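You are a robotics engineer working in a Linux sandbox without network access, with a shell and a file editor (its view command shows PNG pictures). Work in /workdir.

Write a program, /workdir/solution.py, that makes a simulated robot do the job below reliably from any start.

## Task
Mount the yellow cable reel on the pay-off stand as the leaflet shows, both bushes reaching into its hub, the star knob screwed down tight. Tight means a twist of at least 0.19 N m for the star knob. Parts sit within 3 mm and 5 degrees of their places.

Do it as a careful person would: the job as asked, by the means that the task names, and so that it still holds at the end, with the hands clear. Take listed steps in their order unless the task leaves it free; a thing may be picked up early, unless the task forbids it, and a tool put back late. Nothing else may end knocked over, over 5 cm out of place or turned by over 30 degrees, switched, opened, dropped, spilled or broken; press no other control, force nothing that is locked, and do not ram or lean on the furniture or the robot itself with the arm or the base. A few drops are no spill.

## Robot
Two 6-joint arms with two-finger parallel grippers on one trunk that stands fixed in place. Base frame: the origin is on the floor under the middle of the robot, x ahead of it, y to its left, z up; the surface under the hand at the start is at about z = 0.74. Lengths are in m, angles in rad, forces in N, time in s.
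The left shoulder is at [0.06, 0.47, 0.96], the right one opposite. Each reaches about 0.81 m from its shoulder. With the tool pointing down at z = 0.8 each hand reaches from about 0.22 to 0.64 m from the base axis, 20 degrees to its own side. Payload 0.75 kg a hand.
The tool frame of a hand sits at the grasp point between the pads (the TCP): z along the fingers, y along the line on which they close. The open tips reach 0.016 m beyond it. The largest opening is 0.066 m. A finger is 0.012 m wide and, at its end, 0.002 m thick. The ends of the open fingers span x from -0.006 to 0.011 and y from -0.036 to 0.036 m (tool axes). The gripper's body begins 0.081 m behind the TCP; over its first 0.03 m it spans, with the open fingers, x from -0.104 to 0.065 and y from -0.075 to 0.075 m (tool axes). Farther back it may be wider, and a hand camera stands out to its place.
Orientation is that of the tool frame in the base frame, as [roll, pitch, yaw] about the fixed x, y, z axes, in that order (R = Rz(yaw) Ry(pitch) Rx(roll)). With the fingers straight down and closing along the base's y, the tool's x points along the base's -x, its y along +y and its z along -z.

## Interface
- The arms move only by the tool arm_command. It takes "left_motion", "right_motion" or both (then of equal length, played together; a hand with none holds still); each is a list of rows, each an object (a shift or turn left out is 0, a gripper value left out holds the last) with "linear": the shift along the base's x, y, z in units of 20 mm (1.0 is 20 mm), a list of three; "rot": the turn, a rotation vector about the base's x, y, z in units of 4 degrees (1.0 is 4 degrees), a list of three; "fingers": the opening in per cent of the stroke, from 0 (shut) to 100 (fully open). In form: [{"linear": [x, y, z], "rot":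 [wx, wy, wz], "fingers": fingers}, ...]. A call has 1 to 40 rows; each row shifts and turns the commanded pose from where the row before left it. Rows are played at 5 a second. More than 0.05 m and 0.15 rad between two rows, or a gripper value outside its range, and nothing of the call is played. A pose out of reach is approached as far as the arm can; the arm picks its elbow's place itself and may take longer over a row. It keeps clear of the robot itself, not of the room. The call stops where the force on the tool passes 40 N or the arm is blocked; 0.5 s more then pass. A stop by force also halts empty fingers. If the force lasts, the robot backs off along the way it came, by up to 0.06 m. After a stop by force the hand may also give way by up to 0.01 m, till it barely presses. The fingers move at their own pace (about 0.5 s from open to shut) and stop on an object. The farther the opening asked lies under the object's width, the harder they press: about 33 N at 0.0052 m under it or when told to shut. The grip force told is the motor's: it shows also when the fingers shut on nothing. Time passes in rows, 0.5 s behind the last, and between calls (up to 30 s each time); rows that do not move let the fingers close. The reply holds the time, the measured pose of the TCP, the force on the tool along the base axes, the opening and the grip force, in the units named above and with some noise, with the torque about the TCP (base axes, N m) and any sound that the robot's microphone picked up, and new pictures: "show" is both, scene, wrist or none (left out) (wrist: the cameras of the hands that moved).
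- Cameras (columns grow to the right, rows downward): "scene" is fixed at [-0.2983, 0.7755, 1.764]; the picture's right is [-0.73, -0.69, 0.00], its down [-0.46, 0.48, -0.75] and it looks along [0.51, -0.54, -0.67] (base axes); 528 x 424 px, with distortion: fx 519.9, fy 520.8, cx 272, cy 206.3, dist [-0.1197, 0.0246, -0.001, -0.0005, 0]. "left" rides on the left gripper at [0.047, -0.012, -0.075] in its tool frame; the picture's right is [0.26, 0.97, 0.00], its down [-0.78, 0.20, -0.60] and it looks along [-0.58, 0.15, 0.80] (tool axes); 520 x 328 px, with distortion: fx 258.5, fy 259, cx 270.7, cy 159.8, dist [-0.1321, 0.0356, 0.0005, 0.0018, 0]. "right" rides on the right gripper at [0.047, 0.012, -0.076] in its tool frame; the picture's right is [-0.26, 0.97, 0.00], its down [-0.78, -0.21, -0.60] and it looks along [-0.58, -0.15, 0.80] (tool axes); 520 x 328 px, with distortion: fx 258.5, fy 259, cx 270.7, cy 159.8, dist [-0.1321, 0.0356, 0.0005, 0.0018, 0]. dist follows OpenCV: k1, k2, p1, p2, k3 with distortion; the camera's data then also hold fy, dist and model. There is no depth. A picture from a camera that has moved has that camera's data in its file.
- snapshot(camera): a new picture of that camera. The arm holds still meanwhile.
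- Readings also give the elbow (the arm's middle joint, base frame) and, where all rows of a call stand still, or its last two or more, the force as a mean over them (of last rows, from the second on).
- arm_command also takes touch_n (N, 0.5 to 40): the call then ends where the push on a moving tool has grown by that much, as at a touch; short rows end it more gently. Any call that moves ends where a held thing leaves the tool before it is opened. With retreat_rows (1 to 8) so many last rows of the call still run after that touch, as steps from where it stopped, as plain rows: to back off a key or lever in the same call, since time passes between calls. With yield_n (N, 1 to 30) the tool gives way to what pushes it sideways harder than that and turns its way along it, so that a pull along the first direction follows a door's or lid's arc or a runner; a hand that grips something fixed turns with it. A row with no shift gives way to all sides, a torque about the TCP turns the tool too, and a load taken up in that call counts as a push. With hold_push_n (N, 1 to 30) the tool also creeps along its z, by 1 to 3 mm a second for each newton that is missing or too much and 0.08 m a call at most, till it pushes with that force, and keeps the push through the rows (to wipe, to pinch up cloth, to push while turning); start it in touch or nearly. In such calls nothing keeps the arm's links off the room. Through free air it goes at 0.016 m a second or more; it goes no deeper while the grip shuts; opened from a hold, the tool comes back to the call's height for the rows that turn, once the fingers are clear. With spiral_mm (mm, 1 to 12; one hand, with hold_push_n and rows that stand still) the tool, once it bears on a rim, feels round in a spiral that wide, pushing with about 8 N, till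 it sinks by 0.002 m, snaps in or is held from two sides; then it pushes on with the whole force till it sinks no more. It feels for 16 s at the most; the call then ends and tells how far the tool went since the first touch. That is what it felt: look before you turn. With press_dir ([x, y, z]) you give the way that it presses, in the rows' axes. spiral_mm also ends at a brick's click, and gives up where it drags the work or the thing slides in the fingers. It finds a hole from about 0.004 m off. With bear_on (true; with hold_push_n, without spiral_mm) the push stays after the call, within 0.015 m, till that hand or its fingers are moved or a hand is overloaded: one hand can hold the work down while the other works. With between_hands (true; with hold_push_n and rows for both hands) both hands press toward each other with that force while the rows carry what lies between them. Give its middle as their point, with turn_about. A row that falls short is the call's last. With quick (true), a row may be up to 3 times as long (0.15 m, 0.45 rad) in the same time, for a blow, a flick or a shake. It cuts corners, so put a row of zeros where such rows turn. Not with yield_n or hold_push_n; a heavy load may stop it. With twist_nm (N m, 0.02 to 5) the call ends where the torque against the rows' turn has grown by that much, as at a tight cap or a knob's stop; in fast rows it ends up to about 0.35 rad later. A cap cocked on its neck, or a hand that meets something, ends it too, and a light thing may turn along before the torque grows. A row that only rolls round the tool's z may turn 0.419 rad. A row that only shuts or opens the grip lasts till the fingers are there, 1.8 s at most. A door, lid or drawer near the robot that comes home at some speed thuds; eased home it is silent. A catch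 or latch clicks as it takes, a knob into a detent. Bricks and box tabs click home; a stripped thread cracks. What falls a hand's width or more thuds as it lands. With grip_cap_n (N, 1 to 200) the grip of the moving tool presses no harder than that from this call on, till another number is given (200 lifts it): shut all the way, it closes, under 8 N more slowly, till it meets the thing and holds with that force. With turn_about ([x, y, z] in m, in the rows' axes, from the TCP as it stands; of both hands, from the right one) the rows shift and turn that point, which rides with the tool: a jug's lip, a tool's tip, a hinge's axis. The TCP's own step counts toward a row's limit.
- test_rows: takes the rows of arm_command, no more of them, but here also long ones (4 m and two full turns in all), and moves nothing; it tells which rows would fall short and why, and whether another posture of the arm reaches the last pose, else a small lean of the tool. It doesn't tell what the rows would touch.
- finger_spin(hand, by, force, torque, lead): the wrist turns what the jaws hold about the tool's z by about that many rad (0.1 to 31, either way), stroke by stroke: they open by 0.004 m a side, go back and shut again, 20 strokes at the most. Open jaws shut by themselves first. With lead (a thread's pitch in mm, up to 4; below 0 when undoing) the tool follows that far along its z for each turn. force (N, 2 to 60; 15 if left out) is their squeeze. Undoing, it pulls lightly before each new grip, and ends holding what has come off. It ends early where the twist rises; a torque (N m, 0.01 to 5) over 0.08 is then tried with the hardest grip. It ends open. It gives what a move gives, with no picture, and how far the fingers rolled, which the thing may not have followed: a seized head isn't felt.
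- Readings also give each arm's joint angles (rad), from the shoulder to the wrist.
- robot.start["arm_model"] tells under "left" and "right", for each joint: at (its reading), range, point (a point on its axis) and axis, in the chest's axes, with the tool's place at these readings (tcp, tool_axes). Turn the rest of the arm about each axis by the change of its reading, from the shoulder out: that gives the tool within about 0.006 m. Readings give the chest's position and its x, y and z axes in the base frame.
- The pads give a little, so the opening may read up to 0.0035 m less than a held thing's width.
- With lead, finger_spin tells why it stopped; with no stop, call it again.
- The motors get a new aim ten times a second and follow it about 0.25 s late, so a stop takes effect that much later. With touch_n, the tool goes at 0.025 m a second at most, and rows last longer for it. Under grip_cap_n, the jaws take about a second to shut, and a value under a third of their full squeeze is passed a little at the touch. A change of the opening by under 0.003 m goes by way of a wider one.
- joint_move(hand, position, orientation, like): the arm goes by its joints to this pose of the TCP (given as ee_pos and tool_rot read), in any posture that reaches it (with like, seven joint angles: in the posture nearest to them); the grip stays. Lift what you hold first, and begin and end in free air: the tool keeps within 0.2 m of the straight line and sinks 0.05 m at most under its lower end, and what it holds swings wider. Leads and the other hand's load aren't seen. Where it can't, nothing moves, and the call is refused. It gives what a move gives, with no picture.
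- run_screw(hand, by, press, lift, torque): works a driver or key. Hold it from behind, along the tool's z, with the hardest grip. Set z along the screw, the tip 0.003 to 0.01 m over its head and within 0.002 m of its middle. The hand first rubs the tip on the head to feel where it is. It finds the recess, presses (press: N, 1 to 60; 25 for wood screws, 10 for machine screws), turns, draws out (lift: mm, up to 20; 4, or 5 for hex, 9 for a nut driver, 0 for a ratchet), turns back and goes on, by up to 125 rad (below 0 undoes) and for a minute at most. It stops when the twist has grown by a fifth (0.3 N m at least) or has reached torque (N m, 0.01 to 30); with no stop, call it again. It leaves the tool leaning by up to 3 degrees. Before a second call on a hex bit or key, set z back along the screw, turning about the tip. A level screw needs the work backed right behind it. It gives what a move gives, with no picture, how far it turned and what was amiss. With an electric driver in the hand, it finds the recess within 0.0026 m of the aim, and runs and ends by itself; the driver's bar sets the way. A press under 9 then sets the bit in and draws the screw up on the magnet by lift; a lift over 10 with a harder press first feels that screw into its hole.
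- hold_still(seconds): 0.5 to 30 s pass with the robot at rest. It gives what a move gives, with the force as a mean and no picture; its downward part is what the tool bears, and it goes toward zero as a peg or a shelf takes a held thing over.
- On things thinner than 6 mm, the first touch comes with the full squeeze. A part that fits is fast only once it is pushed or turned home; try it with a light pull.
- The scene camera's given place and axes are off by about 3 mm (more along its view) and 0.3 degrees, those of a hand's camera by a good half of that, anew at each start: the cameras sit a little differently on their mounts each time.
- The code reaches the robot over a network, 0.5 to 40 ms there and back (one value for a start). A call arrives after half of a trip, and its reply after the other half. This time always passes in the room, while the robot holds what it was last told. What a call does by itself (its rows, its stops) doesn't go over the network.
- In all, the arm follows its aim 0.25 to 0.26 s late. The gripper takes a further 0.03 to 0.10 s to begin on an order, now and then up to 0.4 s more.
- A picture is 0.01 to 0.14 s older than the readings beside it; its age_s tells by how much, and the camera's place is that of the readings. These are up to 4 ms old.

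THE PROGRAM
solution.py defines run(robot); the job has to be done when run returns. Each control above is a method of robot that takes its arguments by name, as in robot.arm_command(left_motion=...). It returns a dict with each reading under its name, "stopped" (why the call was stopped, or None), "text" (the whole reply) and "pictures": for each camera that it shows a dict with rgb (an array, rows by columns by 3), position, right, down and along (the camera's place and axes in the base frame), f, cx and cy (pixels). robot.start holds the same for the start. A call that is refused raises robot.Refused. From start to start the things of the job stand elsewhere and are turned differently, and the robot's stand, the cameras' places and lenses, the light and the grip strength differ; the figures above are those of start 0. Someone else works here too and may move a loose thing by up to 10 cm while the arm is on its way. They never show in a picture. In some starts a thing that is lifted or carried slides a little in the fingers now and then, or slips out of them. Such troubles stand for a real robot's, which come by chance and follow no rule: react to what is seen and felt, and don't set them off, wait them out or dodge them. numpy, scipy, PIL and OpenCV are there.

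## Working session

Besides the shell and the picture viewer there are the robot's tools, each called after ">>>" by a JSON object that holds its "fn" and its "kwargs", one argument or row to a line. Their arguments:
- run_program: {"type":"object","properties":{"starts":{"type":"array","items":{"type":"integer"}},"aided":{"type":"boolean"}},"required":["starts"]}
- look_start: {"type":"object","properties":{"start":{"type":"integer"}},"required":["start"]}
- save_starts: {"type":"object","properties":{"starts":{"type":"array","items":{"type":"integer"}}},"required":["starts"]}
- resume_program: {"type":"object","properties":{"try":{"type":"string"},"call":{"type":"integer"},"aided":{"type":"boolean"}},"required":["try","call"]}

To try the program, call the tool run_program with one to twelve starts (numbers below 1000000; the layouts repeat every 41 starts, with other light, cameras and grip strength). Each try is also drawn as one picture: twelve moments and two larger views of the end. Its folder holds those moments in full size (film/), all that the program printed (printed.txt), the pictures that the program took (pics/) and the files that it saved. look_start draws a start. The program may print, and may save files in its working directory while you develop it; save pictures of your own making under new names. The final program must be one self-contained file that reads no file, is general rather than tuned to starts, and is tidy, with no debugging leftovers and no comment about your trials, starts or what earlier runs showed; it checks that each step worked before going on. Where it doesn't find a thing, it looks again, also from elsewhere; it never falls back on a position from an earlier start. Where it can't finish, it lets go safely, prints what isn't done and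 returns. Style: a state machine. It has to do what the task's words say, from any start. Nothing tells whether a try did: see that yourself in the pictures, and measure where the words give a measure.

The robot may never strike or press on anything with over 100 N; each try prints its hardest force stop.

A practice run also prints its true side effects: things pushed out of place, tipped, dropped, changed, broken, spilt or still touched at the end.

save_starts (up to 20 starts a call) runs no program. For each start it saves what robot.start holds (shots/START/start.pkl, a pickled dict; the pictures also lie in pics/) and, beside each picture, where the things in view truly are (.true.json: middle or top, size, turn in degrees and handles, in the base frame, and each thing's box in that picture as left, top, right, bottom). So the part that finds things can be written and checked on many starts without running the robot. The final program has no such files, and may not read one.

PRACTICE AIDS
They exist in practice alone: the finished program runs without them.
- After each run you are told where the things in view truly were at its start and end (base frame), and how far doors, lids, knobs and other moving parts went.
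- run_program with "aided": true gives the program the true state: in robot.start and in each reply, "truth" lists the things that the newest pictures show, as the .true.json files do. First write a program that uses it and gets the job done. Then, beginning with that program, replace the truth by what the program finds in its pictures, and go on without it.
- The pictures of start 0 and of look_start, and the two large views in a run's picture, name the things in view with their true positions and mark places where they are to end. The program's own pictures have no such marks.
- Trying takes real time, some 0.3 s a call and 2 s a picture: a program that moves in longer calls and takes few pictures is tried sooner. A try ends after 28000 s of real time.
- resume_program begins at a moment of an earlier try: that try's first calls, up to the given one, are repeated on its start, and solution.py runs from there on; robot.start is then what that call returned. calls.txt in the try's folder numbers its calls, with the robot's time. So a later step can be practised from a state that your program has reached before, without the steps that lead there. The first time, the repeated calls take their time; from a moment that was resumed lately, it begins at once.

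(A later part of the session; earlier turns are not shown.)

```bash
cd /workdir; sed -n 1,300p src/70_job.py
```

```text
# ---------------------------------------------------------------- the job

# Where a hand looks for the stand: x, and y toward its own side.
STAND_SEARCH = [(0.44, 0.0), (0.40, 0.15), (0.55, -0.08), (0.32, -0.08), (0.55, 0.2)]
# Distance, turn and lean of the pictures of the stand that calibrate an arm.
STAND_VIEWS = [(0.30, -35, 0), (0.30, 35, 0), (0.30, 0, -20), (0.27, 0, 25), (0.24, 0, 0)]
# Rounds of pictures of the table: x, y toward the hand's own side, distance, turn and lean.
TABLE_VIEWS = [[(0.27, 0.12, 0.33, 0, -20), (0.55, 0.28, 0.33, 0, 0), (0.40, 0.32, 0.40, 0, -10)],
               [(0.33, 0.48, 0.33, 0, -15), (0.55, 0.50, 0.35, 0, 0), (0.60, 0.12, 0.35, 0, 0),
                (0.42, 0.0, 0.38, 0, -5), (0.25, 0.0, 0.33, 0, -15), (0.36, 0.22, 0.30, 40, -10)]]
HOVER = Stand.top + 6 * MM
REEL_RELEASE = 57 * MM
# The knob's underside when it has dropped over the stud's tip, and the limit below which it has.
KNOB_STARTED, KNOB_SUNK = Stand.top - 4 * MM, Stand.top - 1.5 * MM
KNOB_PULL = 4
# The twist at which the knob is left, as the motors read it with their own friction.
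TIGHT_TWIST = 0.6
MOST_TROUBLES, MOST_ATTEMPTS = 14, 36


class Job:
    """The state machine: each state is a method that returns the next state, or None at the end.

    calibrate -> survey -> choose -> approach -> pick -> carry -> thread -> check -> choose ...
    A part that is put down on the way goes pick -> put_down -> choose. The knob goes
    carry -> start_knob -> check -> screw <-> tighten -> inspect. The reel goes thread -> seat_reel
    -> check, and an upper bush that stays on the hub's rim check -> jiggle -> check. A trouble
    leads to recover, a lost part to search.
    """

    def __init__(self, robot):
        self.robot = robot
        self.arms = [Arm(robot, "left"), Arm(robot, "right")]
        self.room = Room(Calibration(self.arms), make_parts())
        self.reel, self.knob = self.room.parts[2], self.room.parts[5]
        self.arm, self.plan, self.held, self.strokes = self.arms[0], None, None, None
        self.views, self.troubles, self.attempts, self.setbacks = [], 0, 0, 0

    def run(self, state):
        while state is not None:
            try:
                state = state()
            except (Trouble, self.robot.Refused) as trouble:
                print(f"Trouble: {trouble}.")
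                self.troubles += 1
                spent = self.troubles > MOST_TROUBLES or self.attempts > MOST_ATTEMPTS
                state = self.give_up if spent else self.recover

    def count_attempt(self):
        self.attempts += 1
        if self.attempts > MOST_ATTEMPTS:
            raise Trouble("too many attempts")

    @property
    def next_part(self):
        return next(part for part in self.room.parts if not part.mounted)

    @property
    def part(self):
        return self.plan.part if self.plan else self.next_part

    @property
    def watcher(self):
        return self.arms[self.arm is self.arms[0]]

    # ------------------------------------------------------------ looking

    def park(self, arm):
        travel(self.room, arm, make_pose([0.30, arm.chain.shoulder[1], 1.0], tool_axes(0.0)), speed=0.24)

    def look_at(self, arm, target, distance, turn, lean):
        """A picture of the target, or None if the hand cannot get there."""
        goal = viewpoint(arm, np.asarray(target), distance, turn * DEG, lean * DEG)
        if goal is None:
            return None
        travel(self.room, arm, goal, speed=0.24)
        return arm.look()

    def look_in_hand(self):
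        """Find how the held part sits between the fingers."""
        view, body = self.arm.look(), self.part.body
        self.check_hold()
        spread = body.spread(4, 3, 3, 3)
        fit = align(view, body, self.arm.pose @ self.held, spread, (8, 5, 3, 2, 1.5, 1.5))
        if fit.support < 0.7:
            wide = align(view, body, self.arm.pose @ self.held, 2 * spread, (22, 14, 8, 5, 3, 2, 1.5))
            fit = max(fit, wide, key=lambda fit: fit.count)
        if fit.support > 0.5:
            self.held = inverse(self.arm.pose) @ fit.pose

    def holds(self):
        return self.held is not None and abs(self.arm.opening - self.part.width) < 5 * MM

    def check_hold(self):
        if not self.holds():
            raise Trouble(f"the {self.part.name} is not in the fingers")

    def watch(self, poses=()):
        """A picture of the spindle from the free hand, placed by the stand as it shows there.

        Returns it with the test for what the working hand and the parts in these poses hide.
        """
        def hidden(points, parts=()):
            to_tool = inverse(self.arm.pose)
            covered = behind_fingers(apply(to_tool, view.eye), apply(to_tool, points), self.arm.opening, 2 * MM)
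            for body, pose in parts:
                covered |= body.crossings(apply(inverse(pose), view.eye), apply(inverse(pose), points), 3 * MM)[0]
            return covered

        stack = [(part.body, part.pose) for part in self.room.parts if part.mounted] + list(poses)
        for distance, turn in ((0.34, 0), (0.38, 15), (0.38, -15)):
            view = self.look_at(self.watcher, self.room.foot + 0.05 * UP, distance, turn, 22)
            fit = view and fit_stand(view, self.room.stand, bare=False, hidden=lambda points: hidden(points, stack))
            if fit:
                view.shift(self.room.stand @ inverse(fit.pose))
                return view, hidden
        raise Trouble("the stand does not show")

    def find_on_spindle(self, part):
        """The pose of a part that sits on the spindle, at its seat or higher up, or None."""
        seat = raised(self.room.stand, part.seat)
        view, hidden = self.watch([(part.body, seat)])
        if part.body is SPRING:
            return seat if spring_seated(view, seat) else raised(self.room.stand, Stand.shoulder)
        play = 3 if part.body is REEL else 0.7
        best = None
        for height in np.arange(part.seat, Stand.top, 4 * MM):
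            guess = raised(self.room.stand, height)
            if part.body.symmetry:
                guess = search(view, part.body, guess, 1 * MM, hidden)
            fit = align(view, part.body, guess, part.body.spread(3, play, play, 2.5), (4, 3, 2, 1.5, 1.5), hidden)
            if fit.support > 0.5 and (best is None or fit.count > best.count):
                best = fit
            if fit.support > 0.7:
                break
        return best and best.pose

    # ------------------------------------------------------------ over the spindle

    def over_spindle(self, height, turn=0.0):
        """The tool's pose that holds the part on the spindle's axis with its underside at this height."""
        place = self.room.foot + UP * height - self.arm.spindle_offset
        return holding(self.held, place, self.arm.bearing(self.room.foot) + turn)

    def held_pose(self):
        return nudged(self.arm.pose @ self.held, np.r_[0, 0, 0, self.arm.spindle_offset])

    def held_height(self):
        return self.held_pose()[2, 3] - TABLE_Z

    def threaded(self):
        return self.room.on_spindle(self.held_pose()) and self.held_height() < KNOB_SUNK

    def centre(self, height, within):
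        """Bring the held part onto the spindle's axis while the other hand watches from the side."""
        arm, body = self.arm, self.part.body
        spread = body.spread(2, 3, 3 if body is REEL else 0.7, 3)
        for _ in range(4):
            arm.settle(self.over_spindle(height), 0.6 * within, 2 * MM, self.held)
            self.check_hold()
            if body is SPRING:
                return
            view, hidden = self.watch([(body, self.held_pose())])
            fit = align(view, body, self.held_pose(), spread, (7, 5, 3, 2, 1.5, 1.5), hidden,
                        arm.bearing(self.room.foot))
            if fit.support < 0.45:
                return
            arm.spindle_offset = fit.position - (arm.pose @ self.held)[:3, 3]
            if level_distance(fit.position, self.room.foot) < within:
                return

    def lower_to(self, height):
        """Lower the held part along the spindle; tells whether it got down that far."""
        self.arm.move(self.over_spindle(height), 0.025, rest=1, free=False, touch_n=25)
        self.check_hold()
        return self.held_height() < height + 7 * MM

    def feel_for_bore(self):
        self.arm.command([{}] * 5, hold_push_n=6, spiral_mm=4, press_dir=[0, 0, -1])
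        self.check_hold()

    def lower_past(self, edge):
        """Lower the held part past an edge of the spindle at this height, by feel if it catches."""
        if not self.lower_to(edge - 13 * MM):
            self.feel_for_bore()
            if self.held_height() > edge - 3 * MM:
                raise Trouble(f"the {self.part.name} is caught on the spindle")
            self.arm.spindle_offset[:2] += (self.room.foot - self.held_pose()[:3, 3])[:2]

    def release_height(self):
        """The lowest height on the spindle at which the hand has room to let the part go."""
        for height in np.arange(self.part.seat + 2 * MM, Stand.top - 25 * MM, 2 * MM):
            tool = self.over_spindle(height)
            gap = self.room.clearance(self.arm, tool, self.part.opening, self.part)
            if gap > 3 * MM and self.arm.reaches(tool):
                break
        return height

    def let_go(self, opening):
        """Open the fingers and lift the hand clear."""
        arm, grasp = self.arm, self.arm.pose
        arm.grip(opening)
        self.held, arm.laden = None, False
        arm.rise(raised(grasp, max(TABLE_Z + CARRY + 25 * MM - grasp[2, 3], 0.03)), 0.1)

    # ------------------------------------------------------------ states

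    def calibrate(self):
        """Find the stand, and each arm's errors from several pictures of it."""
        calibration = self.room.calibration = Calibration(self.arms)
        self.views = []
        self.park(self.arms[1])
        for arm in self.arms:
            for x, y in STAND_SEARCH:
                view = self.look_at(arm, [x, y * np.sign(arm.chain.shoulder[1]), TABLE_Z + 0.02], 0.36, 0, 10)
                guess = view and Map([view]).stand()
                fit = guess is not None and fit_stand(view, guess, rough=True)
                if fit:
                    break
            else:
                raise Trouble(f"the {arm.side} hand does not find the stand")
            calibration.add(view, fit)
            self.views.append(view)
            for distance, turn, lean in STAND_VIEWS:
                view = self.look_at(arm, self.room.foot + 0.02 * UP, distance, turn, lean)
                fit = view and fit_stand(view, self.room.stand, rough=calibration.count(arm) < 2)
                if fit:
                    calibration.add(view, fit)
                    self.views.append(view)
            if calibration.count(arm) < 4:
                raise Trouble(f"the {arm.side} hand sees too little of the stand")
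            self.views += self.look_round(arm, TABLE_VIEWS[0])
        return self.survey

    def look_round(self, arm, places):
        """Pictures of the table on this arm's side; the arm ends parked."""
        side = np.sign(arm.chain.shoulder[1])
        views = [self.look_at(arm, [x, y * side, TABLE_Z], distance, turn * side, lean)
                 for x, y, distance, turn, lean in places]
        self.park(arm)
        return list(filter(None, views))

    def survey(self):
        """Find the leaflet and the parts, with more pictures if one is missing."""
        if len(self.room.take_in(self.views)) < len(self.room.parts):
            for arm in self.arms:
                self.views += self.look_round(arm, TABLE_VIEWS[1])
            self.room.take_in(self.views)
        self.views = []
        return self.choose

    def search(self):
        """Look for a part that is not where it was: round the hand first, then all over the table."""
        part, arm = self.part, self.arm
        near = [*arm.pose[:2, 3], TABLE_Z]
        part.pose = None
        self.park(self.watcher)
        views = list(filter(None, [self.look_at(arm, near, 0.38, turn, -5) for turn in (-35, 35)]))
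        if views and part in self.room.take_in(views):
            return self.choose
        for places in TABLE_VIEWS:
            views += self.look_round(arm, places) + self.look_round(self.watcher, places)
            if part in self.room.take_in(views):
                return self.choose
        print(f"The {part.name} is nowhere to be seen in a pose in which it can be taken.")
        return self.give_up

    def choose(self):
        """Plan the way of the next part."""
        self.plan = None
        if self.part.pose is None:
            return self.search
        self.count_attempt()
        self.plan = make_plan(self.room, self.arms, self.part)
        self.arm, self.setbacks = self.plan.grip.arm, 0
        return self.approach

    def approach(self):
        """Look at the part from close by."""
        part, grip = self.part, self.plan.grip
        self.park(self.watcher)
        travel(self.room, self.arm, part.backed_off(part.grasp(part.pose[:3, 3], grip.yaw, grip.lean)))
        fit = locate(self.arm.look(), part.body, part.pose, 22 * MM)
        if fit.support < 0.5:
            raise Trouble(f"the {part.name} is not where it was")
        shift, part.pose = level_distance(fit.position, part.pose[:3, 3]), fit.pose
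        return self.pick if shift < 6 * MM else self.choose

    def pick(self):
        """Grip the part and lift it a little."""
        part, arm, (_, _, lean, yaw) = self.part, self.arm, self.plan.grip
        if part is self.knob:
            yaw += knob_grip_turn(part.pose, yaw)
        grasp = part.grasp(apply(part.pose, UP * part.low) - UP * part.low, yaw, lean)
        arm.move(raised(grasp, 28 * MM), 0.08, fingers=part.opening)
        arm.settle(raised(grasp, 28 * MM), 1 * MM, 3 * MM)
        arm.move(grasp, 0.04, rest=1)
        if arm.pose[2, 3] > grasp[2, 3] + 6 * MM:
```

```bash
cd /workdir; sed -n 300,560p src/70_job.py
```

```text
        if arm.pose[2, 3] > grasp[2, 3] + 6 * MM:
            raise Trouble(f"the fingers do not get down to the {part.name}")
        arm.settle(grasp, 1 * MM, 1 * MM, tries=2)
        arm.grip(0.0, grip_cap_n=200)
        self.held = inverse(arm.pose) @ part.pose
        self.check_hold()
        part.pose, arm.laden = None, part.body is REEL
        if self.onward() in (self.carry, self.put_down):
            arm.move(raised(arm.pose, 30 * MM), 0.06)
        self.look_in_hand()
        return self.onward()

    def onward(self):
        """The state that goes on with the held part; a reel or knob on the spindle is not lifted off."""
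        if self.part is self.reel and self.threaded():
            return self.seat_reel
        if self.part is self.knob and self.room.on_spindle(self.held_pose()) and self.held_height() < HOVER - 3 * MM:
            return self.try_knob
        return self.carry if self.plan.stop is None else self.put_down

    def put_down(self):
        """Set the part on the table for the next grip."""
        part, arm = self.part, self.arm

        def above(height):
            return holding(self.held, self.plan.stop + UP * height, self.plan.stop_yaw)

        travel(self.room, arm, above(30 * MM), part, self.held)
        self.look_in_hand()
        arm.move(above(8 * MM), 0.04)
        arm.settle(above(8 * MM), 3 * MM, 2 * MM, self.held, tries=2)
        arm.move(above(0.0), 0.015, rest=1, free=False)
        self.check_hold()
        place = arm.pose @ self.held
        part.pose = upright([*place[:2, 3], TABLE_Z], yaw_of(place))
        self.let_go(part.opening)
        return self.choose

    def carry(self):
        """Bring the part over the spindle."""
        travel(self.room, self.arm, self.over_spindle(CARRY), self.part, self.held)
        if self.part.body is not SPRING:
            self.look_in_hand()
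        self.arm.move(self.over_spindle(HOVER + 3 * MM), 0.04)
        return self.start_knob if self.part is self.knob else self.thread

    def thread(self):
        """Lower the part down the spindle and let it go at or just over its seat."""
        if self.part.body is REEL:
            self.arm.settle(self.over_spindle(HOVER), 1.5 * MM, 3 * MM, self.held)
            self.lower_to(REEL_RELEASE + 8 * MM)
            return self.seat_reel
        self.centre(HOVER, 1.2 * MM)
        self.lower_past(Stand.top)
        self.arm.settle(self.over_spindle(138 * MM), 0.8 * MM, 3 * MM, self.held, tries=3)
        self.lower_past(Stand.shoulder)
        self.lower_to(self.release_height())
        self.let_go(self.part.opening)
        return self.check

    def seat_reel(self):
        """Centre the reel just over the neck of the lower bush and let it down onto it."""
        self.centre(REEL_RELEASE, 0.8 * MM)
        self.let_go(self.reel.opening)
        return self.check

    def check(self):
        """See whether the part sits in its seat; one that is stuck higher up is taken again."""
        part = self.part
        part.pose = raised(self.room.stand, part.seat)
        self.park(self.arm)
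        part.pose = self.find_on_spindle(part)
        if part.pose is None:
            print(f"The {part.name} is not on the spindle.")
            return self.search
        height = part.pose[2, 3] - TABLE_Z
        if part is self.knob:
            return self.screw if height < KNOB_SUNK else self.choose
        part.mounted = height < part.seat + 2.5 * MM and tilt_of(part.pose) < 4 * DEG
        print(f"The {part.name} is {'mounted' if part.mounted else 'stuck above its seat'}.")
        if part.mounted:
            part.pose = raised(self.room.stand, part.seat)
        elif part.body is NECK_DOWN_BUSH and height < self.reel.seat + REEL.height + 2 * MM:
            return self.jiggle
        return self.choose

    def jiggle(self):
        """Move the reel to and fro by its flange, so that the upper bush drops into its hub."""
        self.count_attempt()
        arm, grasp = plan_flange_grasp(self.room, self.arms, self.reel)
        self.arm = arm
        self.park(self.watcher)
        travel(self.room, arm, raised(grasp, 0.09))
        arm.move(raised(grasp, 30 * MM), 0.06, fingers=FLANGE_OPENING)
        arm.settle(raised(grasp, 30 * MM), 1 * MM, 3 * MM)
        arm.move(grasp, 0.03, rest=1)
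        arm.settle(grasp, 1.5 * MM, 1.5 * MM, tries=3)
        arm.grip(0.0)
        if abs(arm.opening - 36 * MM) > 5 * MM:
            raise Trouble("the reel's flange is not between the fingers")
        middle = arm.pose
        for angle in np.array([0, 180, 45, 225, 90, 270, 135, 315]) * DEG:
            arm.move(nudged(middle, np.r_[0, 0, 0, heading(angle) * 3 * MM]), 0.008, free=False)
        arm.move(middle, 0.008, free=False)
        self.let_go(FLANGE_OPENING + 3 * MM)
        return self.check

    def start_knob(self):
        """Feel the knob onto the stud and give it the first part of a turn."""
        arm = self.arm
        self.centre(HOVER - 2 * MM, 0.9 * MM)
        self.feel_for_bore()
        self.park(self.watcher)
        path = [self.over_spindle(self.held_height(), -turn * DEG) for turn in range(5, 91, 5)]
        arm.follow(list(takewhile(lambda tool: arm.reaches(tool, 40 * DEG), path)), rest=1, free=False)
        return self.try_knob

    def try_knob(self):
        """Pull the knob lightly; it is let go only if its thread holds."""
        arm, before = self.arm, self.held_height()
        arm.command([{}] * 12, hold_push_n=KNOB_PULL, press_dir=[0, 0, 1])
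        self.check_hold()
        if self.held_height() < before + 2 * MM:
            self.knob.pose = raised(self.room.stand, KNOB_STARTED)
            self.let_go(FULL_OPENING)
            return self.screw
        arm.move(raised(arm.pose, max(HOVER + 3 * MM - self.held_height(), 0)), 0.03, free=False)
        self.count_attempt()
        self.setbacks += 1
        if self.setbacks > 4:
            raise Trouble("the star knob does not go onto its stud")
        arm.move(self.over_spindle(HOVER + 3 * MM), 0.04)
        self.look_in_hand()
        return self.start_knob

    def stroke(self, last, **options):
        """Turn the hand round the knob's axis from where it is to this turn."""
        first = self.hand_turn()
        turns = np.linspace(first, last, int(abs(last - first) / PATH_TURN) + 2)[1:]
        self.arm.follow([self.knob_grasp(turn) for turn in turns], **options)

    def knob_grasp(self, turn):
        return knob_grasp(self.knob, self.strokes, self.knob.pose[:3, 3], turn)

    def hand_turn(self):
        return wrapped(yaw_of(self.arm.pose) + np.pi - self.arm.bearing(self.knob.pose[:3, 3]))

    def look_at_knob(self):
        """With the open fingers round the knob, find its place and its lobes as this hand sees them."""
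        fit = locate(self.arm.look(), KNOB, self.knob.pose, 5 * MM)
        if fit.support < 0.5:
            raise Trouble("the star knob does not show between the fingers")
        self.knob.pose = upright(fit.position, yaw_of(fit.pose))

    def screw(self):
        """Turn the knob down stroke by stroke, with a light grip, until its twist rises."""
        self.count_attempt()
        self.strokes = plan_strokes(self.room, self.arms, self.knob)
        arm, _, half = self.strokes
        self.arm = arm
        self.park(self.watcher)
        travel(self.room, arm, raised(self.knob_grasp(0.0), 25 * MM))
        self.look_at_knob()
        arm.move(self.knob_grasp(0.0), 0.05)
        turned = 0.0
        while turned < 8 * 2 * np.pi:
            self.stroke(half)
            arm.settle(self.knob_grasp(half), 1.2 * MM, 2.5 * MM, tries=2)
            self.stroke(-half, fingers=0.0, free=False, twist_nm=0.2, grip_cap_n=15)
            gripped, ended, turn = abs(arm.opening - self.knob.width) < 6 * MM, arm.stopped, half - self.hand_turn()
            arm.grip(self.knob.opening)
            if not gripped:
                raise Trouble("the star knob is not between the fingers")
            turned += turn
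            self.knob.pose[2, 3] = max(self.knob.pose[2, 3] - 1.5 * MM * turn / (2 * np.pi), TABLE_Z + self.knob.seat)
            if ended:
                return self.tighten
        raise Trouble("the star knob turns without getting tight")

    def tighten(self):
        """With the hardest grip, turn the knob on in small steps until it is tight."""
        arm, half = self.arm, min(self.strokes.half, 60 * DEG)
        self.stroke(half - 15 * DEG)
        self.look_at_knob()
        first = half - 15 * DEG + knob_grip_turn(self.knob.pose, yaw_of(arm.pose) + np.pi)
        self.stroke(first)
        arm.settle(self.knob_grasp(first), 1 * MM, 2 * MM, tries=3)
        arm.grip(0.0, grip_cap_n=200)
        for turn in np.arange(first, -half, -2 * DEG)[1:]:
            arm.follow([self.knob_grasp(turn)], rest=1, free=False)
            if arm.torque[2] > TIGHT_TWIST or arm.stopped:
                break
        twist = arm.torque[2]
        self.let_go(FULL_OPENING)
        if twist > TIGHT_TWIST:
            print(f"The star knob is turned down with a twist of {twist:.2f} N m.")
            return self.inspect
        return self.screw

    def inspect(self):
        """See that the tight knob is right down, and clear the hands."""
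        pose = self.find_on_spindle(self.knob)
        if pose is None or pose[2, 3] > TABLE_Z + self.knob.seat + 2.5 * MM:
            raise Trouble("the star knob is not down in its place")
        self.knob.mounted = True
        for arm in self.arms:
            self.park(arm)
        print("The reel is mounted and the star knob is tight.")
        return None

    def recover(self):
        """After a trouble, go on with a part that is still held, or else look for it."""
        if self.room.table_top is None:
            return self.calibrate
        self.arm.command([{}])
        if self.holds():
            self.setbacks += 1
            if self.plan.stop is not None:
                self.room.barred.append(self.plan.stop)
            if self.plan.stop is not None or self.setbacks > 2:
                self.plan_spare_place()
            return self.onward()
        at_spindle = self.room.on_spindle(self.part.pose) if self.part.pose is not None else (
            level_distance(self.arm.pose[:3, 3], self.room.foot) < 40 * MM)
        self.let_go(self.arm.opening + 10 * MM)
        return self.check if at_spindle else self.search

    def give_up(self):
        """Set down what is held, clear the hands and tell what is left to do."""
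        steps = [self.set_aside] + [partial(self.park, arm) for arm in (self.arm, self.watcher)]
        for step in steps:
            try:
                step()
            except (Trouble, self.robot.Refused) as trouble:
                print(f"Trouble: {trouble}.")
        left = [part.name for part in self.room.parts if not part.mounted]
        print("Not done: " + (", ".join(left) or "clearing the hands") + ".")
        return None

    def set_aside(self):
        """Leave a held part on the spindle if it is threaded, or else on the table."""
        if self.holds() and not self.threaded():
            self.plan_spare_place()
            self.put_down()
        elif self.held is not None:
            self.let_go(self.part.opening)

    def plan_spare_place(self):
        """Change the plan so that the held part is put down at a free place."""
        for place in free_places(self.room, self.part, [self.arm]):
            grip = best_grip(self.room, self.arm, self.part, place, self.plan.grip.lean, MARGINS[1], taking=False)
            if grip:
                self.plan = self.plan._replace(stop=place[:3, 3], stop_yaw=grip.yaw)
                return
        raise Trouble(f"there is no room to put the {self.part.name} down")


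def run(robot):
    job = Job(robot)
    job.run(job.calibrate)
```

```bash
cd /workdir; cat dev.py; echo ------; cat exp_drop.py; echo -----; cat sm.py; echo ----; cat d6.py; echo; echo ----; cat sv.py; echo ---; cat ed.py
```

```text
# ================================================================ development harness
import re, pickle, sys, traceback, builtins, time
np.set_printoptions(linewidth=200,suppress=True)
LOG=[]; CHECK={}; DBG=open('dbg.txt','w')
def dbg(*a): builtins.print(*a,file=DBG,flush=True)
def print(*a): builtins.print(*a); dbg('PRINT',*a)
class Spy:
    def __init__(s,r): s.r=r; s.start=r.start; s.Refused=r.Refused; s.n=0; s.t=0; s.truth=[]; s.f=open('replies.txt','w')
    def __getattr__(s,k):
        def call(**kw):
            x=getattr(s.r,k)(**kw); s.n+=1
            s.t=x.get('t',s.t)
            if x.get('pictures'): s.truth=x.get('truth',[])
            opts={a:(len(b) if 'motion' in a else b) for a,b in kw.items()}; side='left' if 'left_motion' in kw else 'right'
            s.f.write(f'--- {s.n} {k} {opts}\n'+' | '.join(l for l in x.get('text','').split('\n') if not l.startswith(('chest','truth','left' if side=='right' else 'right')) and 'elbow' not in l)[:900]+'\n'); s.f.flush()
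            if x.get('stopped'): dbg('   [stop %d] %s'%(s.n,x['stopped']))
            extra={a:b for a,b in x.items() if not a.startswith(('left','right','chest','stop')) and a not in('t','stopped','text','pictures','truth','taken')}
            if extra: dbg('   [%d]'%s.n,extra)
            return x
        return call
NAMES={id(DISC):'disc',id(NECK_UP_BUSH):'lower',id(NECK_DOWN_BUSH):'upper',id(REEL):'reel',id(SPRING):'spring',id(KNOB):'knob'}
def true_of(n,near):
    c=[t for t in JOB.robot.truth if t['name'].split()[-1]==('bush' if n in('lower','upper') else n)]
    if not c: return ''
    t=min(c,key=lambda t:np.linalg.norm(np.array(t['centre'])-near)); return 'true %s t%s y%s'%(t['centre'],t['tilt'],t['yaw'])
_align=align
def align(view,shape,guess,spread,spans,hidden=None,bearing=0.0):
    f=_align(view,shape,guess,spread,spans,hidden,bearing)
    who=sys._getframe(1).f_code.co_name; who2=sys._getframe(2).f_code.co_name
    if who in('locate','fit_stand'): who=who2
    if who not in('measure_mount','<listcomp>','confirm'):
        n=NAMES.get(id(shape),'stand'); e=step_between(guess,f.pose); S=JOB.room.stand
        rel=(f.position-(S[:3,3] if S is not None else 0))*1e3
        if who!='calibrate' and not(who=='watch' and spans[0]==8) and not(who=='find_on_spindle' and f.support<.4):
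            dbg('    %d %s %s s%.2f n%d d%s r%s at%s tilt%.1f'%(JOB.robot.n,who,n,f.support,f.count,(e[3:]*1e3).round(1),np.degrees(e[:3]).round(1),rel.round(1),tilt_of(f.pose)/DEG),true_of(n,f.position) if n!='stand' else '')
        if hasattr(view,'entry'): view.entry['fits'].append(dict(who=who,n=n,guess=guess,pose=f.pose,support=f.support,cam=view.pose,tool=view.tool))
    return f
_look=Arm.look
def look(self):
    v=_look(self)
    v.entry=dict(call=JOB.robot.n,state=STATE[0],png=cv2.imencode('.png',v.rgb.astype(np.uint8))[1],focal=v.focal,centre=v.centre,dist=v.dist,pose=v.pose,tool=v.tool,opening=v.opening,side=self.side,joints=v.joints,fits=[],truth=JOB.robot.truth,other=[(a.pose,a.opening) for a in JOB.arms if a is not self][0]); LOG.append(v.entry); return v
Arm.look=look
STATE=['']
def snapshot(j):
    ai=lambda a:j.arms.index(a); P=j.plan
    return dict(arms=[dict(errors=a.errors,mount_shift=a.mount_shift.copy(),mount_information=a.mount_information.copy(),aim=a.aim,spindle_offset=a.spindle_offset.copy(),laden=a.laden,told_mount=a.told_mount,chain=dict(a.chain.__dict__)) for a in j.arms],
        stand=j.room.stand,leaflet=j.room.leaflet,top=None if j.room.table_top is None else np.packbits(j.room.table_top),parts=[(None if p.pose is None else p.pose.copy(),p.mounted) for p in j.room.parts],arm=ai(j.arm),held=j.held,
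        plan=P and (j.room.parts.index(P.part),P.grip.cost,ai(P.grip.arm),P.grip.lean,P.grip.yaw,P.stop,P.stop_yaw),strokes=j.strokes and (ai(j.strokes.arm),*j.strokes[1:]))
def restore(j,c):
    for a,d in zip(j.arms,c['arms']):
        d=dict(d); a.chain.__dict__.update(d.pop('chain')); a.__dict__.update(d)
    j.room.calibration.stand=c['stand']; j.room.leaflet=c['leaflet']; j.room.table_top=np.unpackbits(c['top']).reshape(len(MAP_X),-1)>0
    for p,(q,m) in zip(j.room.parts,c['parts']): p.pose,p.mounted=q,m
    j.arm=j.arms[c['arm']]; j.held=c['held']; P=c['plan']; S=c['strokes']
    j.plan=P and Plan(j.room.parts[P[0]],Grip(P[1],j.arms[P[2]],P[3],P[4]),P[5],P[6]); j.strokes=S and Strokes(j.arms[S[0]],*S[1:])
def wrap(name):
    f=getattr(Job,name)
    def g(self,*a,**k):
        STATE[0]=name; CHECK[self.robot.n,name]=snapshot(self)
        dbg('%d t%.0f %s'%(self.robot.n,self.robot.t,name.upper()))
        r=f(self,*a,**k)
        if name=='choose' and self.plan:
            P=self.plan; dbg('    plan',P.part.name,P.grip.arm.side,'lean',round(P.grip.lean/DEG),'turn',round((P.grip.yaw-P.grip.arm.bearing(P.part.pose[:3,3]))/DEG),'cost %.1f'%P.grip.cost,'at',P.part.pose[:3,3].round(3),'stop',P.stop)
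        if name=='survey': dbg('    stand',self.room.foot.round(4),[np.degrees(a.errors[:6]).round(1) for a in self.arms],[None if p.pose is None else p.pose[:2,3].round(3) for p in self.room.parts])
        return r
    setattr(Job,name,g)
for _n in 'calibrate survey search choose approach pick put_down carry thread seat_reel jiggle check start_knob try_knob screw tighten inspect recover give_up'.split(): wrap(_n)
_command=Arm.command
def command(self,rows,**o):
    _command(self,rows,**o); j=JOB; fr=[sys._getframe(k).f_code.co_name for k in range(1,5)]
    if STATE[0] in('thread','start_knob','try_knob','put_down','seat_reel') and self is j.arm and j.held is not None and ('lower_to' in fr or 'hold_push_n' in o or o=={} and fr[0]=='follow' and fr[1]=='start_knob'):
        dbg('    %d held at'%j.robot.n,((j.held_pose()[:3,3]-j.room.foot)*1e3).round(1),'F',self.force,'off',(self.spindle_offset*1e3).round(1))
    if STATE[0]=='screw' and 'twist_nm' in o or STATE[0]=='tighten' and fr[1]=='tighten':
        dbg('    %d turn %d w%.1f F'%(j.robot.n,j.hand_turn()/DEG,self.opening*1e3),self.force,'M',self.torque)
    if STATE[0]=='pick' and 'grip_cap_n' in o:
        dbg('    %d grip w%.1f F'%(j.robot.n,self.opening*1e3),self.force)
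Arm.command=command
def run(robot):
    global JOB
    spy=Spy(robot); chosen=None
    for path,n,name,then in RESUME:
        t=float(re.search(r'--- %d .*\nt: ([0-9.]+)'%n,open(f'/workdir/runs/{path}/replies.txt').read()).group(1))
        if abs(t-robot.start.get('t',-9))<2.5: chosen=path,n,name,then
    if chosen:
        path,n,name,then=chosen; s=int(path.split('start')[1]); spy.n=n; spy.t=robot.start['t']
        spy.start=pickle.load(open(f'/workdir/runs/{path}/log.pkl','rb')).get('start') or pickle.load(open(f'/workdir/shots/{s%41}/start.pkl','rb'))
    else: assert robot.start['t']<1,robot.start['t']
    JOB=Job.__new__(Job); JOB.robot=spy; JOB.room=Room(Calibration([]),[]); JOB.__init__(spy); state=JOB.calibrate
    if chosen:
        restore(JOB,pickle.load(open(f'/workdir/runs/{path}/log.pkl','rb'))['check'][n,name]); state=getattr(JOB,then)
        for a in JOB.arms: a.take(robot.start)
    try:
        JOB.run(state)
        dbg('end t%.0f'%spy.t,[(t['name'].split()[-1],t['centre'],t['tilt']) for t in spy.snapshot(camera='scene').get('truth',[])])
    finally: pickle.dump(dict(log=LOG,check=CHECK,start={k:spy.start[k] for k in spy.start if k not in('pictures','truth')}|dict(pictures={k:spy.start['pictures'][k] for k in('left','right')})),open('log.pkl','wb'))
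------
RESUME=[]
import random
MOST_TROUBLES,MOST_ATTEMPTS=200,400
class Dropped(Trouble): pass
ST=dict(k=None,count={})
_cmd2=Arm.command
def command2(self,rows,**o):
    if ST['k'] is not None and self is JOB.arm:
        if len(rows)>ST['k']:
            k=ST['k']; ST['k']=None
            rows=[dict(r) for r in rows[:k+1]]; rows[k]['fingers']=100
            _cmd2(self,rows+[{}]*3,**o); raise Dropped('dropped')
        ST['k']-=len(rows)
    _cmd2(self,rows,**o)
Arm.command=command2
_carry=Job.carry
def carry(self):
    part=self.part; n=NAMES[id(part.body)]
    if 'rnd' not in ST:
        ST['rnd']=random.Random(int(self.room.foot[0]*1e7)); ST['late']=MODE(self)
    if ST['late'] and n in('disc','lower','reel'): return _carry(self)
    ST['k']=ST['rnd'].randint(3,14)
    try:
        _carry(self); ST['k']=None
        self.arm.command([{'fingers':100}]+[{}]*3)
    except Trouble: ST['k']=None
    arm=self.arm; where=arm.pose[:3,3].copy(); self.held=None; arm.laden=False; part.pose=None
    arm.rise(raised(arm.pose,max(TABLE_Z+CARRY+0.03-where[2],0.01)),0.1)
    self.park(self.watcher)
    others=[p for p in self.room.parts if p.body.material==part.body.material and p is not part]
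    def mine():
        c=[t for t in self.robot.truth if t['name'].split()[-1]==('bush' if n in('lower','upper') else n)]
        c=[t for t in c if all(o.pose is None or np.linalg.norm(np.array(t['centre'])-apply(o.pose,UP*0.012))>0.012 for o in others)]
        return c[0] if c else None
    t=None
    for turn in(-35,35):
        self.look_at(arm,[*where[:2],TABLE_Z],0.38,turn,-5); t=mine() or t
    if t is None:
        self.park(arm); self.robot.snapshot(camera='scene'); t=mine()
    ST['count'][n]=ST['count'].get(n,0)+1
    good=False
    if t:
        c=np.array(t['centre']); rel=(c-self.room.foot)*1e3
        want=180 if n=='upper' else 0
        good=abs(t['tilt']-want)<15 or n in('disc','spring','reel') and t['tilt']>165
        dbg('DROP',n,'from r%.0f z%.0f'%(level_distance(where,self.room.foot)*1e3,(where[2]-TABLE_Z)*1e3),'moved %.0f'%(level_distance(where,c)*1e3),'r%.0f z%.0f'%(np.hypot(*rel[:2]),rel[2]),'tilt',t['tilt'],'call',self.robot.n,'GOOD' if good else 'BAD')
        if not good or rel[2]>35:
            a=min(self.arms,key=lambda a:a.radius(c))
            if a is not arm: self.park(arm)
            for d,turn,lean in((0.26,-45,-10),(0.26,45,-10),(0.26,0,25),(0.18,0,0)): self.look_at(a,c,d,turn,lean)
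            self.arm=a
    else: dbg('DROP',n,'from r%.0f z%.0f'%(level_distance(where,self.room.foot)*1e3,(where[2]-TABLE_Z)*1e3),'unseen')
    onsp=t and np.hypot(*rel[:2])<12
    if good and not onsp and ST['count'][n]<(2 if n=='reel' else 4):
        r=self.search()
        if r!=self.give_up: return r
        dbg('DROP not found')
    part.mounted=True; part.pose=upright(c-UP*0.012) if t else upright([0,2,0])
    if n=='knob' or n=='reel': return None
    return self.choose
Job.carry=carry
MODE=lambda job:int(job.room.foot[0]*1e7)%3>0
-----
import sys,glob,re,ast
GOOD=dict(disc=[.764],bush=[.781,.843],reel=[.812],spring=[.866],knob=[.890])
for run in sys.argv[1:]:
  for d in sorted(glob.glob(f'/workdir/runs/{run}*'),key=lambda d:int(d.split('start')[1])):
    try: T=open(d+'/dbg.txt').read().split('\n')
    except Exception as e: print(d,e); continue
    seq=[];notes=[];last='0'
    for l in T:
        m=re.match(r'(\d+) t(\d+) ([A-Z_]+)$',l)
        if m:
            last=m.group(1)
            s=m.group(3)
            if s in('SEARCH','JIGGLE','PUT_DOWN','SCREW','TIGHTEN','GIVE_UP'): seq.append(s.lower()+'@'+last)
        elif l.startswith('    plan'):
            m=re.match(r'    plan (.*) (left|right) lean (-?\d+) turn (-?\d+)',l); seq.append('%s:%s%s/%s'%(m.group(1).split()[0 if 'bush' in m.group(1) else -1],m.group(2)[0].upper(),m.group(3),m.group(4)))
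        elif l.startswith('PRINT') and not l.endswith('is mounted.'): seq.append('<<'+last+' '+l[6:]+'>>')
        elif l.startswith('   [stop') and 'twist' not in l and 'spiral' not in l: seq.append(l.strip()[:70])
        elif l.startswith('end'):
            tr=ast.literal_eval(l[l.index('['):])
            seq.append('END '+l.split()[1]+' '+' '.join('%s%.3f'%(n[0],c[2])+('' if abs(t)<3 or abs(t)>177 else '/t%d'%t) for n,c,t in tr if n in GOOD))
    print('==',d.split('/')[-1],' '.join(seq))
----
from v import *
E=pickle.load(open('drops.pkl','rb'))
B=dict(disc=[DISC],lower=[NECK_UP_BUSH,NECK_DOWN_BUSH],upper=[NECK_UP_BUSH,NECK_DOWN_BUSH],spring=[SPRING],knob=[KNOB,HUB_UP_KNOB],reel=[REEL])
rng=np.random.default_rng(0)
for e in E:
    if not e['close'] or e['centre'][2]<.7 or len(sys.argv)>1 and e['n'] not in sys.argv[1:]: continue
    V=[mkview(l) for l in e['close']][:3]; t0=time.time(); out=[]
    g=e['centre']+rng.uniform(-.01,.01,3)
    for k,b in enumerate(B[e['n']]):
        p,s=fit_in_space(V,b,g); t=tilt_of(p)/DEG
        out.append('s%.2f t%3.0f d%s'%(s,180-t if k else t,((apply(p,UP*b.height/2)-e['centre'])*1e3).round(0)))
    print(e['run'][9:],e['n'],'z%.0f t%d:'%((e['centre'][2]-.74)*1e3,e['tilt']),' | '.join(out),'%.1fs'%(time.time()-t0),flush=True)

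----
# survey regression: python sv.py  (023/024 data and every later run with a survey checkpoint)
from v import *
View.place=lambda s:None
def report(tag,R,found,T):
    out=[]
    for p in R.parts:
        n=p.name.split()[0] if 'bush' in p.name else p.name.split()[-1]
        out.append(n[:2]+('--' if p not in found else '%.0f'%(1e3*level_distance(p.pose[:3,3],T[n])) if n in T else '?'))
    print(tag,*out,'leaf',R.leaflet is not None,flush=True)
for run in sys.argv[1:]:
  if run=='old':
    for s in range(1,19):
        D,V=final_views(s); cal=Calibration([]); cal.stand=D['stand']; R=Room(cal,make_parts())
        report(s,R,R.take_in(V),truths(D))
  else:
    for d in sorted(glob.glob(f'runs/{run}*')):
        D=L(d[5:]); key=[k for k in D['check'] if k[1]=='survey'][0]; c=D['check'][key]
        class Rb: start=D['start']
        A={}
        for h,e in zip(('left','right'),c['arms']):
            a=A[h]=Arm(Rb,h); a.errors=e['errors']; a.mount_shift=e['mount_shift']
        V=[];T={}
        for l in D['log']:
            if l['call']<=key[0]:
                v=mkview(l); a=A[l['side']]; v.pose=a.camera_at(l['joints'],a.errors); v.tool=a.tool_at(l['joints'],a.errors); V.append(v); T.update(truths(l))
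        cal=Calibration([]); cal.stand=c['stand']; R=Room(cal,make_parts()); report(d[5:],R,R.take_in(V),T)
---
def sub(f,*pairs):
    f='/workdir/src/'+f if not f.startswith('/') else f
    s=open(f).read()
    for a,b in zip(pairs[::2],pairs[1::2]):
        assert s.count(a)==1,(s.count(a),a)
        s=s.replace(a,b)
    open(f,'w').write(s)
```

```bash
cd /workdir; cat v.py; echo ----; cat tl.py; echo ----; cat mkdrops.py; echo ---; cat d5.py; echo ---; cat d7.py; echo ---; cat c.py; nproc; free -g
```

```text
from tl import *
def L(run):
    D=pickle.load(open(f'/workdir/runs/{run}/log.pkl','rb'))
    for l in D['log']: l['rgb']=cv2.imdecode(l['png'],1)
    return D
def at(D,c): return [l for l in D['log'] if l['call']==c][0]
def outl(v,b,pose):
    p,_,_=b.outline(apply(inverse(pose),v.eye)); return apply(pose,p)
def fitview(l,k=-1):
    v=mkview(l)
    if l['fits']: v.pose=l['fits'][k]['cam']; v.tool=l['fits'][k]['tool']
    return v
----
import pickle,glob,time,sys
exec(''.join(open(f).read() for f in sorted(glob.glob('/workdir/src/[1-6]*.py'))))
np.set_printoptions(linewidth=200,suppress=True)
def mkview(l):
    v=View(dict(rgb=l['rgb'],f=l['focal'][0],fy=l['focal'][1],cx=l['centre'][0],cy=l['centre'][1],dist=l['dist']),l['pose'],l['tool'],l['opening']); return v
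def crop(v,c,half,size=400,pts=(),gamma=1.0,label=''):
    u=v.project(np.array(c,float)); s=size/(2*half)
    M=np.array([[-s,0,size/2+s*u[0]],[0,-s,size/2+s*u[1]]])
    im=cv2.warpAffine((255*(v.rgb[:,:,::-1]/255)**gamma).astype(np.uint8),M,(size,size),flags=cv2.INTER_CUBIC)
    for P,col in pts:
        for q in v.project(P)@M[:,:2].T+M[:,2]: cv2.circle(im,(int(q[0]*16),int(q[1]*16)),14,col,-1,cv2.LINE_AA,4)
    cv2.putText(im,label,(3,14),0,0.45,(0,0,255),1)
    return im
def sheet(ims,cols,name='/workdir/view/a.png'):
    ims=list(ims)
    while len(ims)%cols: ims.append(np.zeros_like(ims[0]))
    cv2.imwrite(name,np.vstack([np.hstack(ims[i:i+cols]) for i in range(0,len(ims),cols)]))
import os
def load(s):
    f=sorted(glob.glob(f'/workdir/runs/02[34]_start{s}/log.pkl'))[-1]
    D=pickle.load(open(f,'rb')); D['views']=[mkview(l) for l in D['log']]; return D
def bgr(v): return v.rgb[:,:,::-1].astype(np.uint8)
BODY=dict(disc=DISC,lower=NECK_UP_BUSH,upper=NECK_DOWN_BUSH,reel=REEL,spring=SPRING,knob=KNOB)
def truths(D):
    T={}
    for t in D['truth']:
        n=t['name'].split()[-1]
        if n=='bush': n='lower' if t['tilt']<90 else 'upper'
        T[n]=np.array(t['centre'])
    return T
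def see(v,n,g,reach=.02):
    b=BODY[n]; p=search(v,b,g,reach); p=search(v,b,p,.003)
    return align(v,b,p,[.3*DEG]*2+[.1 if b.symmetry else 1e-4]+[.003,.003,.0015],(2,1.5,1.5))
for b,m,f in ((DISC,'cork',(11,26)),(NECK_UP_BUSH,'white',(11,23)),(NECK_DOWN_BUSH,'white',(11,23)),(REEL,'black',(0,78)),(SPRING,'steel',(0,12)),(KNOB,'red',(7,20))):
    if not hasattr(b,'material'): b.material,b.face=m,np.array(f)*MM
def final_views(s):
    D=load(s)
    class Rb: start=pickle.load(open(f'/workdir/shots/{s}/start.pkl','rb'))
    A={}
    for h,e,m in zip(('left','right'),D['errors'],D['mount']):
        a=A[h]=Arm(Rb,h); a.errors=e; a.mount_shift=m
    V=[]
    for v,l in zip(D['views'],D['log']):
        if 'joints' in l:
            a=A[l['side']]; v.pose=a.camera_at(l['joints'],a.errors); v.tool=a.tool_at(l['joints'],a.errors); v.tag=l['tag']; V.append(v)
    D['arms']=A
    return D,V
----
from v import *
import re
E=[]
for d in sorted(glob.glob('runs/040*')):
    if not os.path.exists(d+'/log.pkl'): continue
    D=L(d[5:]); T=open(d+'/dbg.txt').read().split('\n')
    states=sorted(D['check'])
    for i,l in enumerate(T):
        m=re.match(r'DROP (\w+) from .* r(\d+) z(-?\d+) tilt (\d+) call (\d+) (\w+)',l)
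        if not m: continue
        n,r,z,tilt,call,good=m.group(1),int(m.group(2)),int(m.group(3)),int(m.group(4)),int(m.group(5)),m.group(6)
        carry=max(k for k in states if k[1]=='carry' and k[0]<call); nxt=min([k[0] for k in states if k[0]>=call and k[1] in('choose','give_up')]+[10**6])
        c=D['check'][carry]; foot=c['stand'][:3,3]
        ls=[x for x in D['log'] if carry[0]<x['call']<=nxt]
        cen=None
        for x in ls:
            for t in x['truth']:
                p=np.array(t['centre'])
                if t['name'].split()[-1]==('bush' if n in('lower','upper') else n) and abs(level_distance(p,foot)*1e3-r)<2 and abs((p[2]-.74)*1e3-z)<2: cen=p
        if cen is None: continue
        wide=[x for x in ls if x['call']<=call][-2:]; close=[x for x in ls if x['call']>call]
        hasclose=good=='BAD' or z>35
        E.append(dict(run=d[5:],call=call,n=n,centre=cen,tilt=tilt,good=good,wide=wide,close=close[:4] if hasclose else [],later=close[4:] if hasclose else close,check=c,start=D['start'],notfound=any('not found' in x for x in T[i+1:i+5])))
for e in E:
    for k in('wide','close','later'):
        for x in e[k]: x.pop('png',None); x['fits']=[]
pickle.dump(E,open('drops.pkl','wb'))
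ims=[]
for e in E:
    if e['close'] and e['centre'][2]>.7:
        for x in (e['close'][0],e['close'][-1]): ims.append(crop(mkview(x),e['centre'],0.045*258/np.linalg.norm(x['pose'][:3,3]-e['centre']),150,label='%s %s %d'%(e['run'][9:],e['n'],e['tilt'])))
print(len(E),len(ims)); sheet(ims,10)
---
from v import *
View.place=lambda s:None
def views_of(run,last=None,first=0):
    D=L(run); key=[k for k in D['check'] if k[1]=='choose'][0]; c=D['check'][key]
    class Rb: start=D['start']
    A={}
    for h,e in zip(('left','right'),c['arms']):
        a=A[h]=Arm(Rb,h); a.errors=e['errors']; a.mount_shift=e['mount_shift']
    V=[]
    for l in D['log']:
        if first<=l['call']<=(last or key[0]):
            v=mkview(l); a=A[l['side']]; v.pose=a.camera_at(l['joints'],a.errors); v.tool=a.tool_at(l['joints'],a.errors); v.call=l['call']; v.truth=l['truth']; V.append(v)
    cal=Calibration([]); cal.stand=c['stand']; R=Room(cal,make_parts())
    return D,c,V,R
if __name__=='__main__':
    D,c,V,R=views_of('041_start25')
    ch=Map(V); R.take_in(V)
    for sc,sp in ch.spots(NECK_UP_BUSH,R.table_top):
        print(sc,sp[:3,3],[round(confirm(V,b,sp)[1],2) for b in (NECK_UP_BUSH,NECK_DOWN_BUSH)])
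    g=np.array([0.41,-0.39,0.75])
    ims=[]
    for v in V:
        if v.shows(g) and np.linalg.norm(v.eye-g)<0.5:
            m=materials(v); a=crop(v,g,60,240,label=str(v.call)); w=mkview(dict(rgb=np.dstack([m['white'],m['table'],m['steel']])*255,focal=v.focal,centre=v.centre,dist=v.dist,pose=v.pose,tool=v.tool,opening=0)); ims+=[a,crop(w,g,60,240)]
    sheet(ims[:24],6)
---
from v import *
E=pickle.load(open('drops.pkl','rb'))
def coil_points():
    P=[ring(r*MM,z*MM,24) for r in (10.6,12,13.3) for z in np.linspace(1.5,20.5,7)]
    return np.vstack([p[0] for p in P]),np.vstack([p[1] for p in P])
CP,CT=coil_points()
def tensor(v):
    if not hasattr(v,'T'):
        g=np.log(v.rgb.mean(2)+25); g=cv2.GaussianBlur(g,(0,0),0.6); gy,gx=np.gradient(g)
        T=cv2.GaussianBlur(np.dstack([gx*gx,gx*gy,gy*gy]),(0,0),1.3); tr=T[...,0]+T[...,2]
        v.T=(T/(tr+0.04**2)[...,None]).astype(np.float32)
    return v.T
def stripes(v,pose,shifts):
    eye=apply(inverse(pose),v.eye)
    before,_=SPRING.crossings(eye,CP,-0.9*MM); P=apply(pose,CP[~before]); Tn=CT[~before]@pose[:3,:3].T
    ok=v.shows(P)
    if ok.sum()<20: return np.zeros(len(shifts))
    px,along,across=v.normals(P[ok],Tn[ok]); c=P.mean(0)
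    pix=(px[None]+(v.project(c+shifts)-v.project(c))[:,None]).astype(np.float32)
    T=cv2.remap(tensor(v),pix,None,cv2.INTER_LINEAR)
    q=lambda d:np.c_[d[:,0]**2,2*d[:,0]*d[:,1],d[:,1]**2]
    return np.einsum('npc,pc->n',T,(q(across)-K*q(along)).astype(np.float32))/ok.sum()
def best(V,mid,axes,reach,step):
    t=np.arange(-reach,reach+step/2,step); S=np.stack(np.meshgrid(t,t,t),-1).reshape(-1,3)
    pose=make_pose(mid-axes[:,2]*.011,axes); sc=sum(stripes(v,pose,S) for v in V)/len(V)
    return sc.max(),mid+S[sc.argmax()],axes
rng=np.random.default_rng(0)
for K in (1,):
  for e in E:
    if e['n']!='spring': continue
    V=[mkview(l) for l in (e['close'][:3] or e['wide'])]; t0=time.time()
    g=e['centre']+rng.uniform(-.008,.008,3)
    R=sorted((best(V,g,a,.015,.003) for a in attitudes(SPRING)),key=lambda r:-r[0])
    s,m,a=max((best(V,m,rotation(d)@a,.002,.001) for _,m,a in R[:2] for d in np.vstack([np.zeros(3),np.eye(3)*.15,-np.eye(3)*.15])),key=lambda r:r[0])
    print(e['run'][9:],len(V),'z%.0f t%d: s%.2f t%.0f'%((e['centre'][2]-.74)*1e3,e['tilt'],s,np.degrees(np.arccos(a[2,2]))),((m-e['centre'])*1e3).round(0),'%.1fs'%(time.time()-t0),'off %.2f'%max(best(V,g+[.05,0,0],a,.015,.003)[0] for a in list(attitudes(SPRING))[::5]),flush=True)
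---
from tl import *
R=pickle.load(open('rooms.pkl','rb'))
for s,r in [(s,R[s]) for s in (map(int,sys.argv[1:]) if sys.argv[1:] else R)]:
    class Rb: start=pickle.load(open(f'/workdir/shots/{s}/start.pkl','rb'))
    arms=[Arm(Rb,h) for h in('left','right')]; cal=Calibration(arms); cal.stand=r['stand']; room=Room(cal,make_parts()); room.leaflet=r['leaflet']; room.table_top=r['top']
    for p,q in zip(room.parts,r['poses']): p.pose=q
    print('%2d'%s,end=' '); tm=0
    for p in room.parts:
        main=p
        for k in range(4):
            t=time.time()
            try: P=make_plan(room,arms,main); p=P.part
            except Trouble: print('NONE',end=' '); break
            tm=max(tm,time.time()-t); g=P.grip; G=p.grasp(p.pose[:3,3],g.yaw,g.lean)
            print(('' if p is main else p.name)+'%s%d/%d/g%d'%(g.arm.side[0].upper(),round(g.lean/DEG),round((g.yaw-g.arm.bearing(p.pose[:3,3]))/DEG),min(99,1e3*room.clearance(g.arm,G,p.opening,p))),end='')
            if P.stop is None: break
            print('>(%.2f,%.2f)'%tuple(P.stop[:2]),end=''); p.pose=upright(P.stop)
        print(' |',end=' '); p.pose=raised(cal.stand,p.seat); p.mounted=True
    S=plan_strokes(room,arms,p); print(S.arm.side[0],round(S.lean/DEG),round(S.half/DEG),'t%.1f'%tm)
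2
               total        used        free      shared  buff/cache   available
Mem:               3           0           3           0           0           3
Swap:              0           0           0
```

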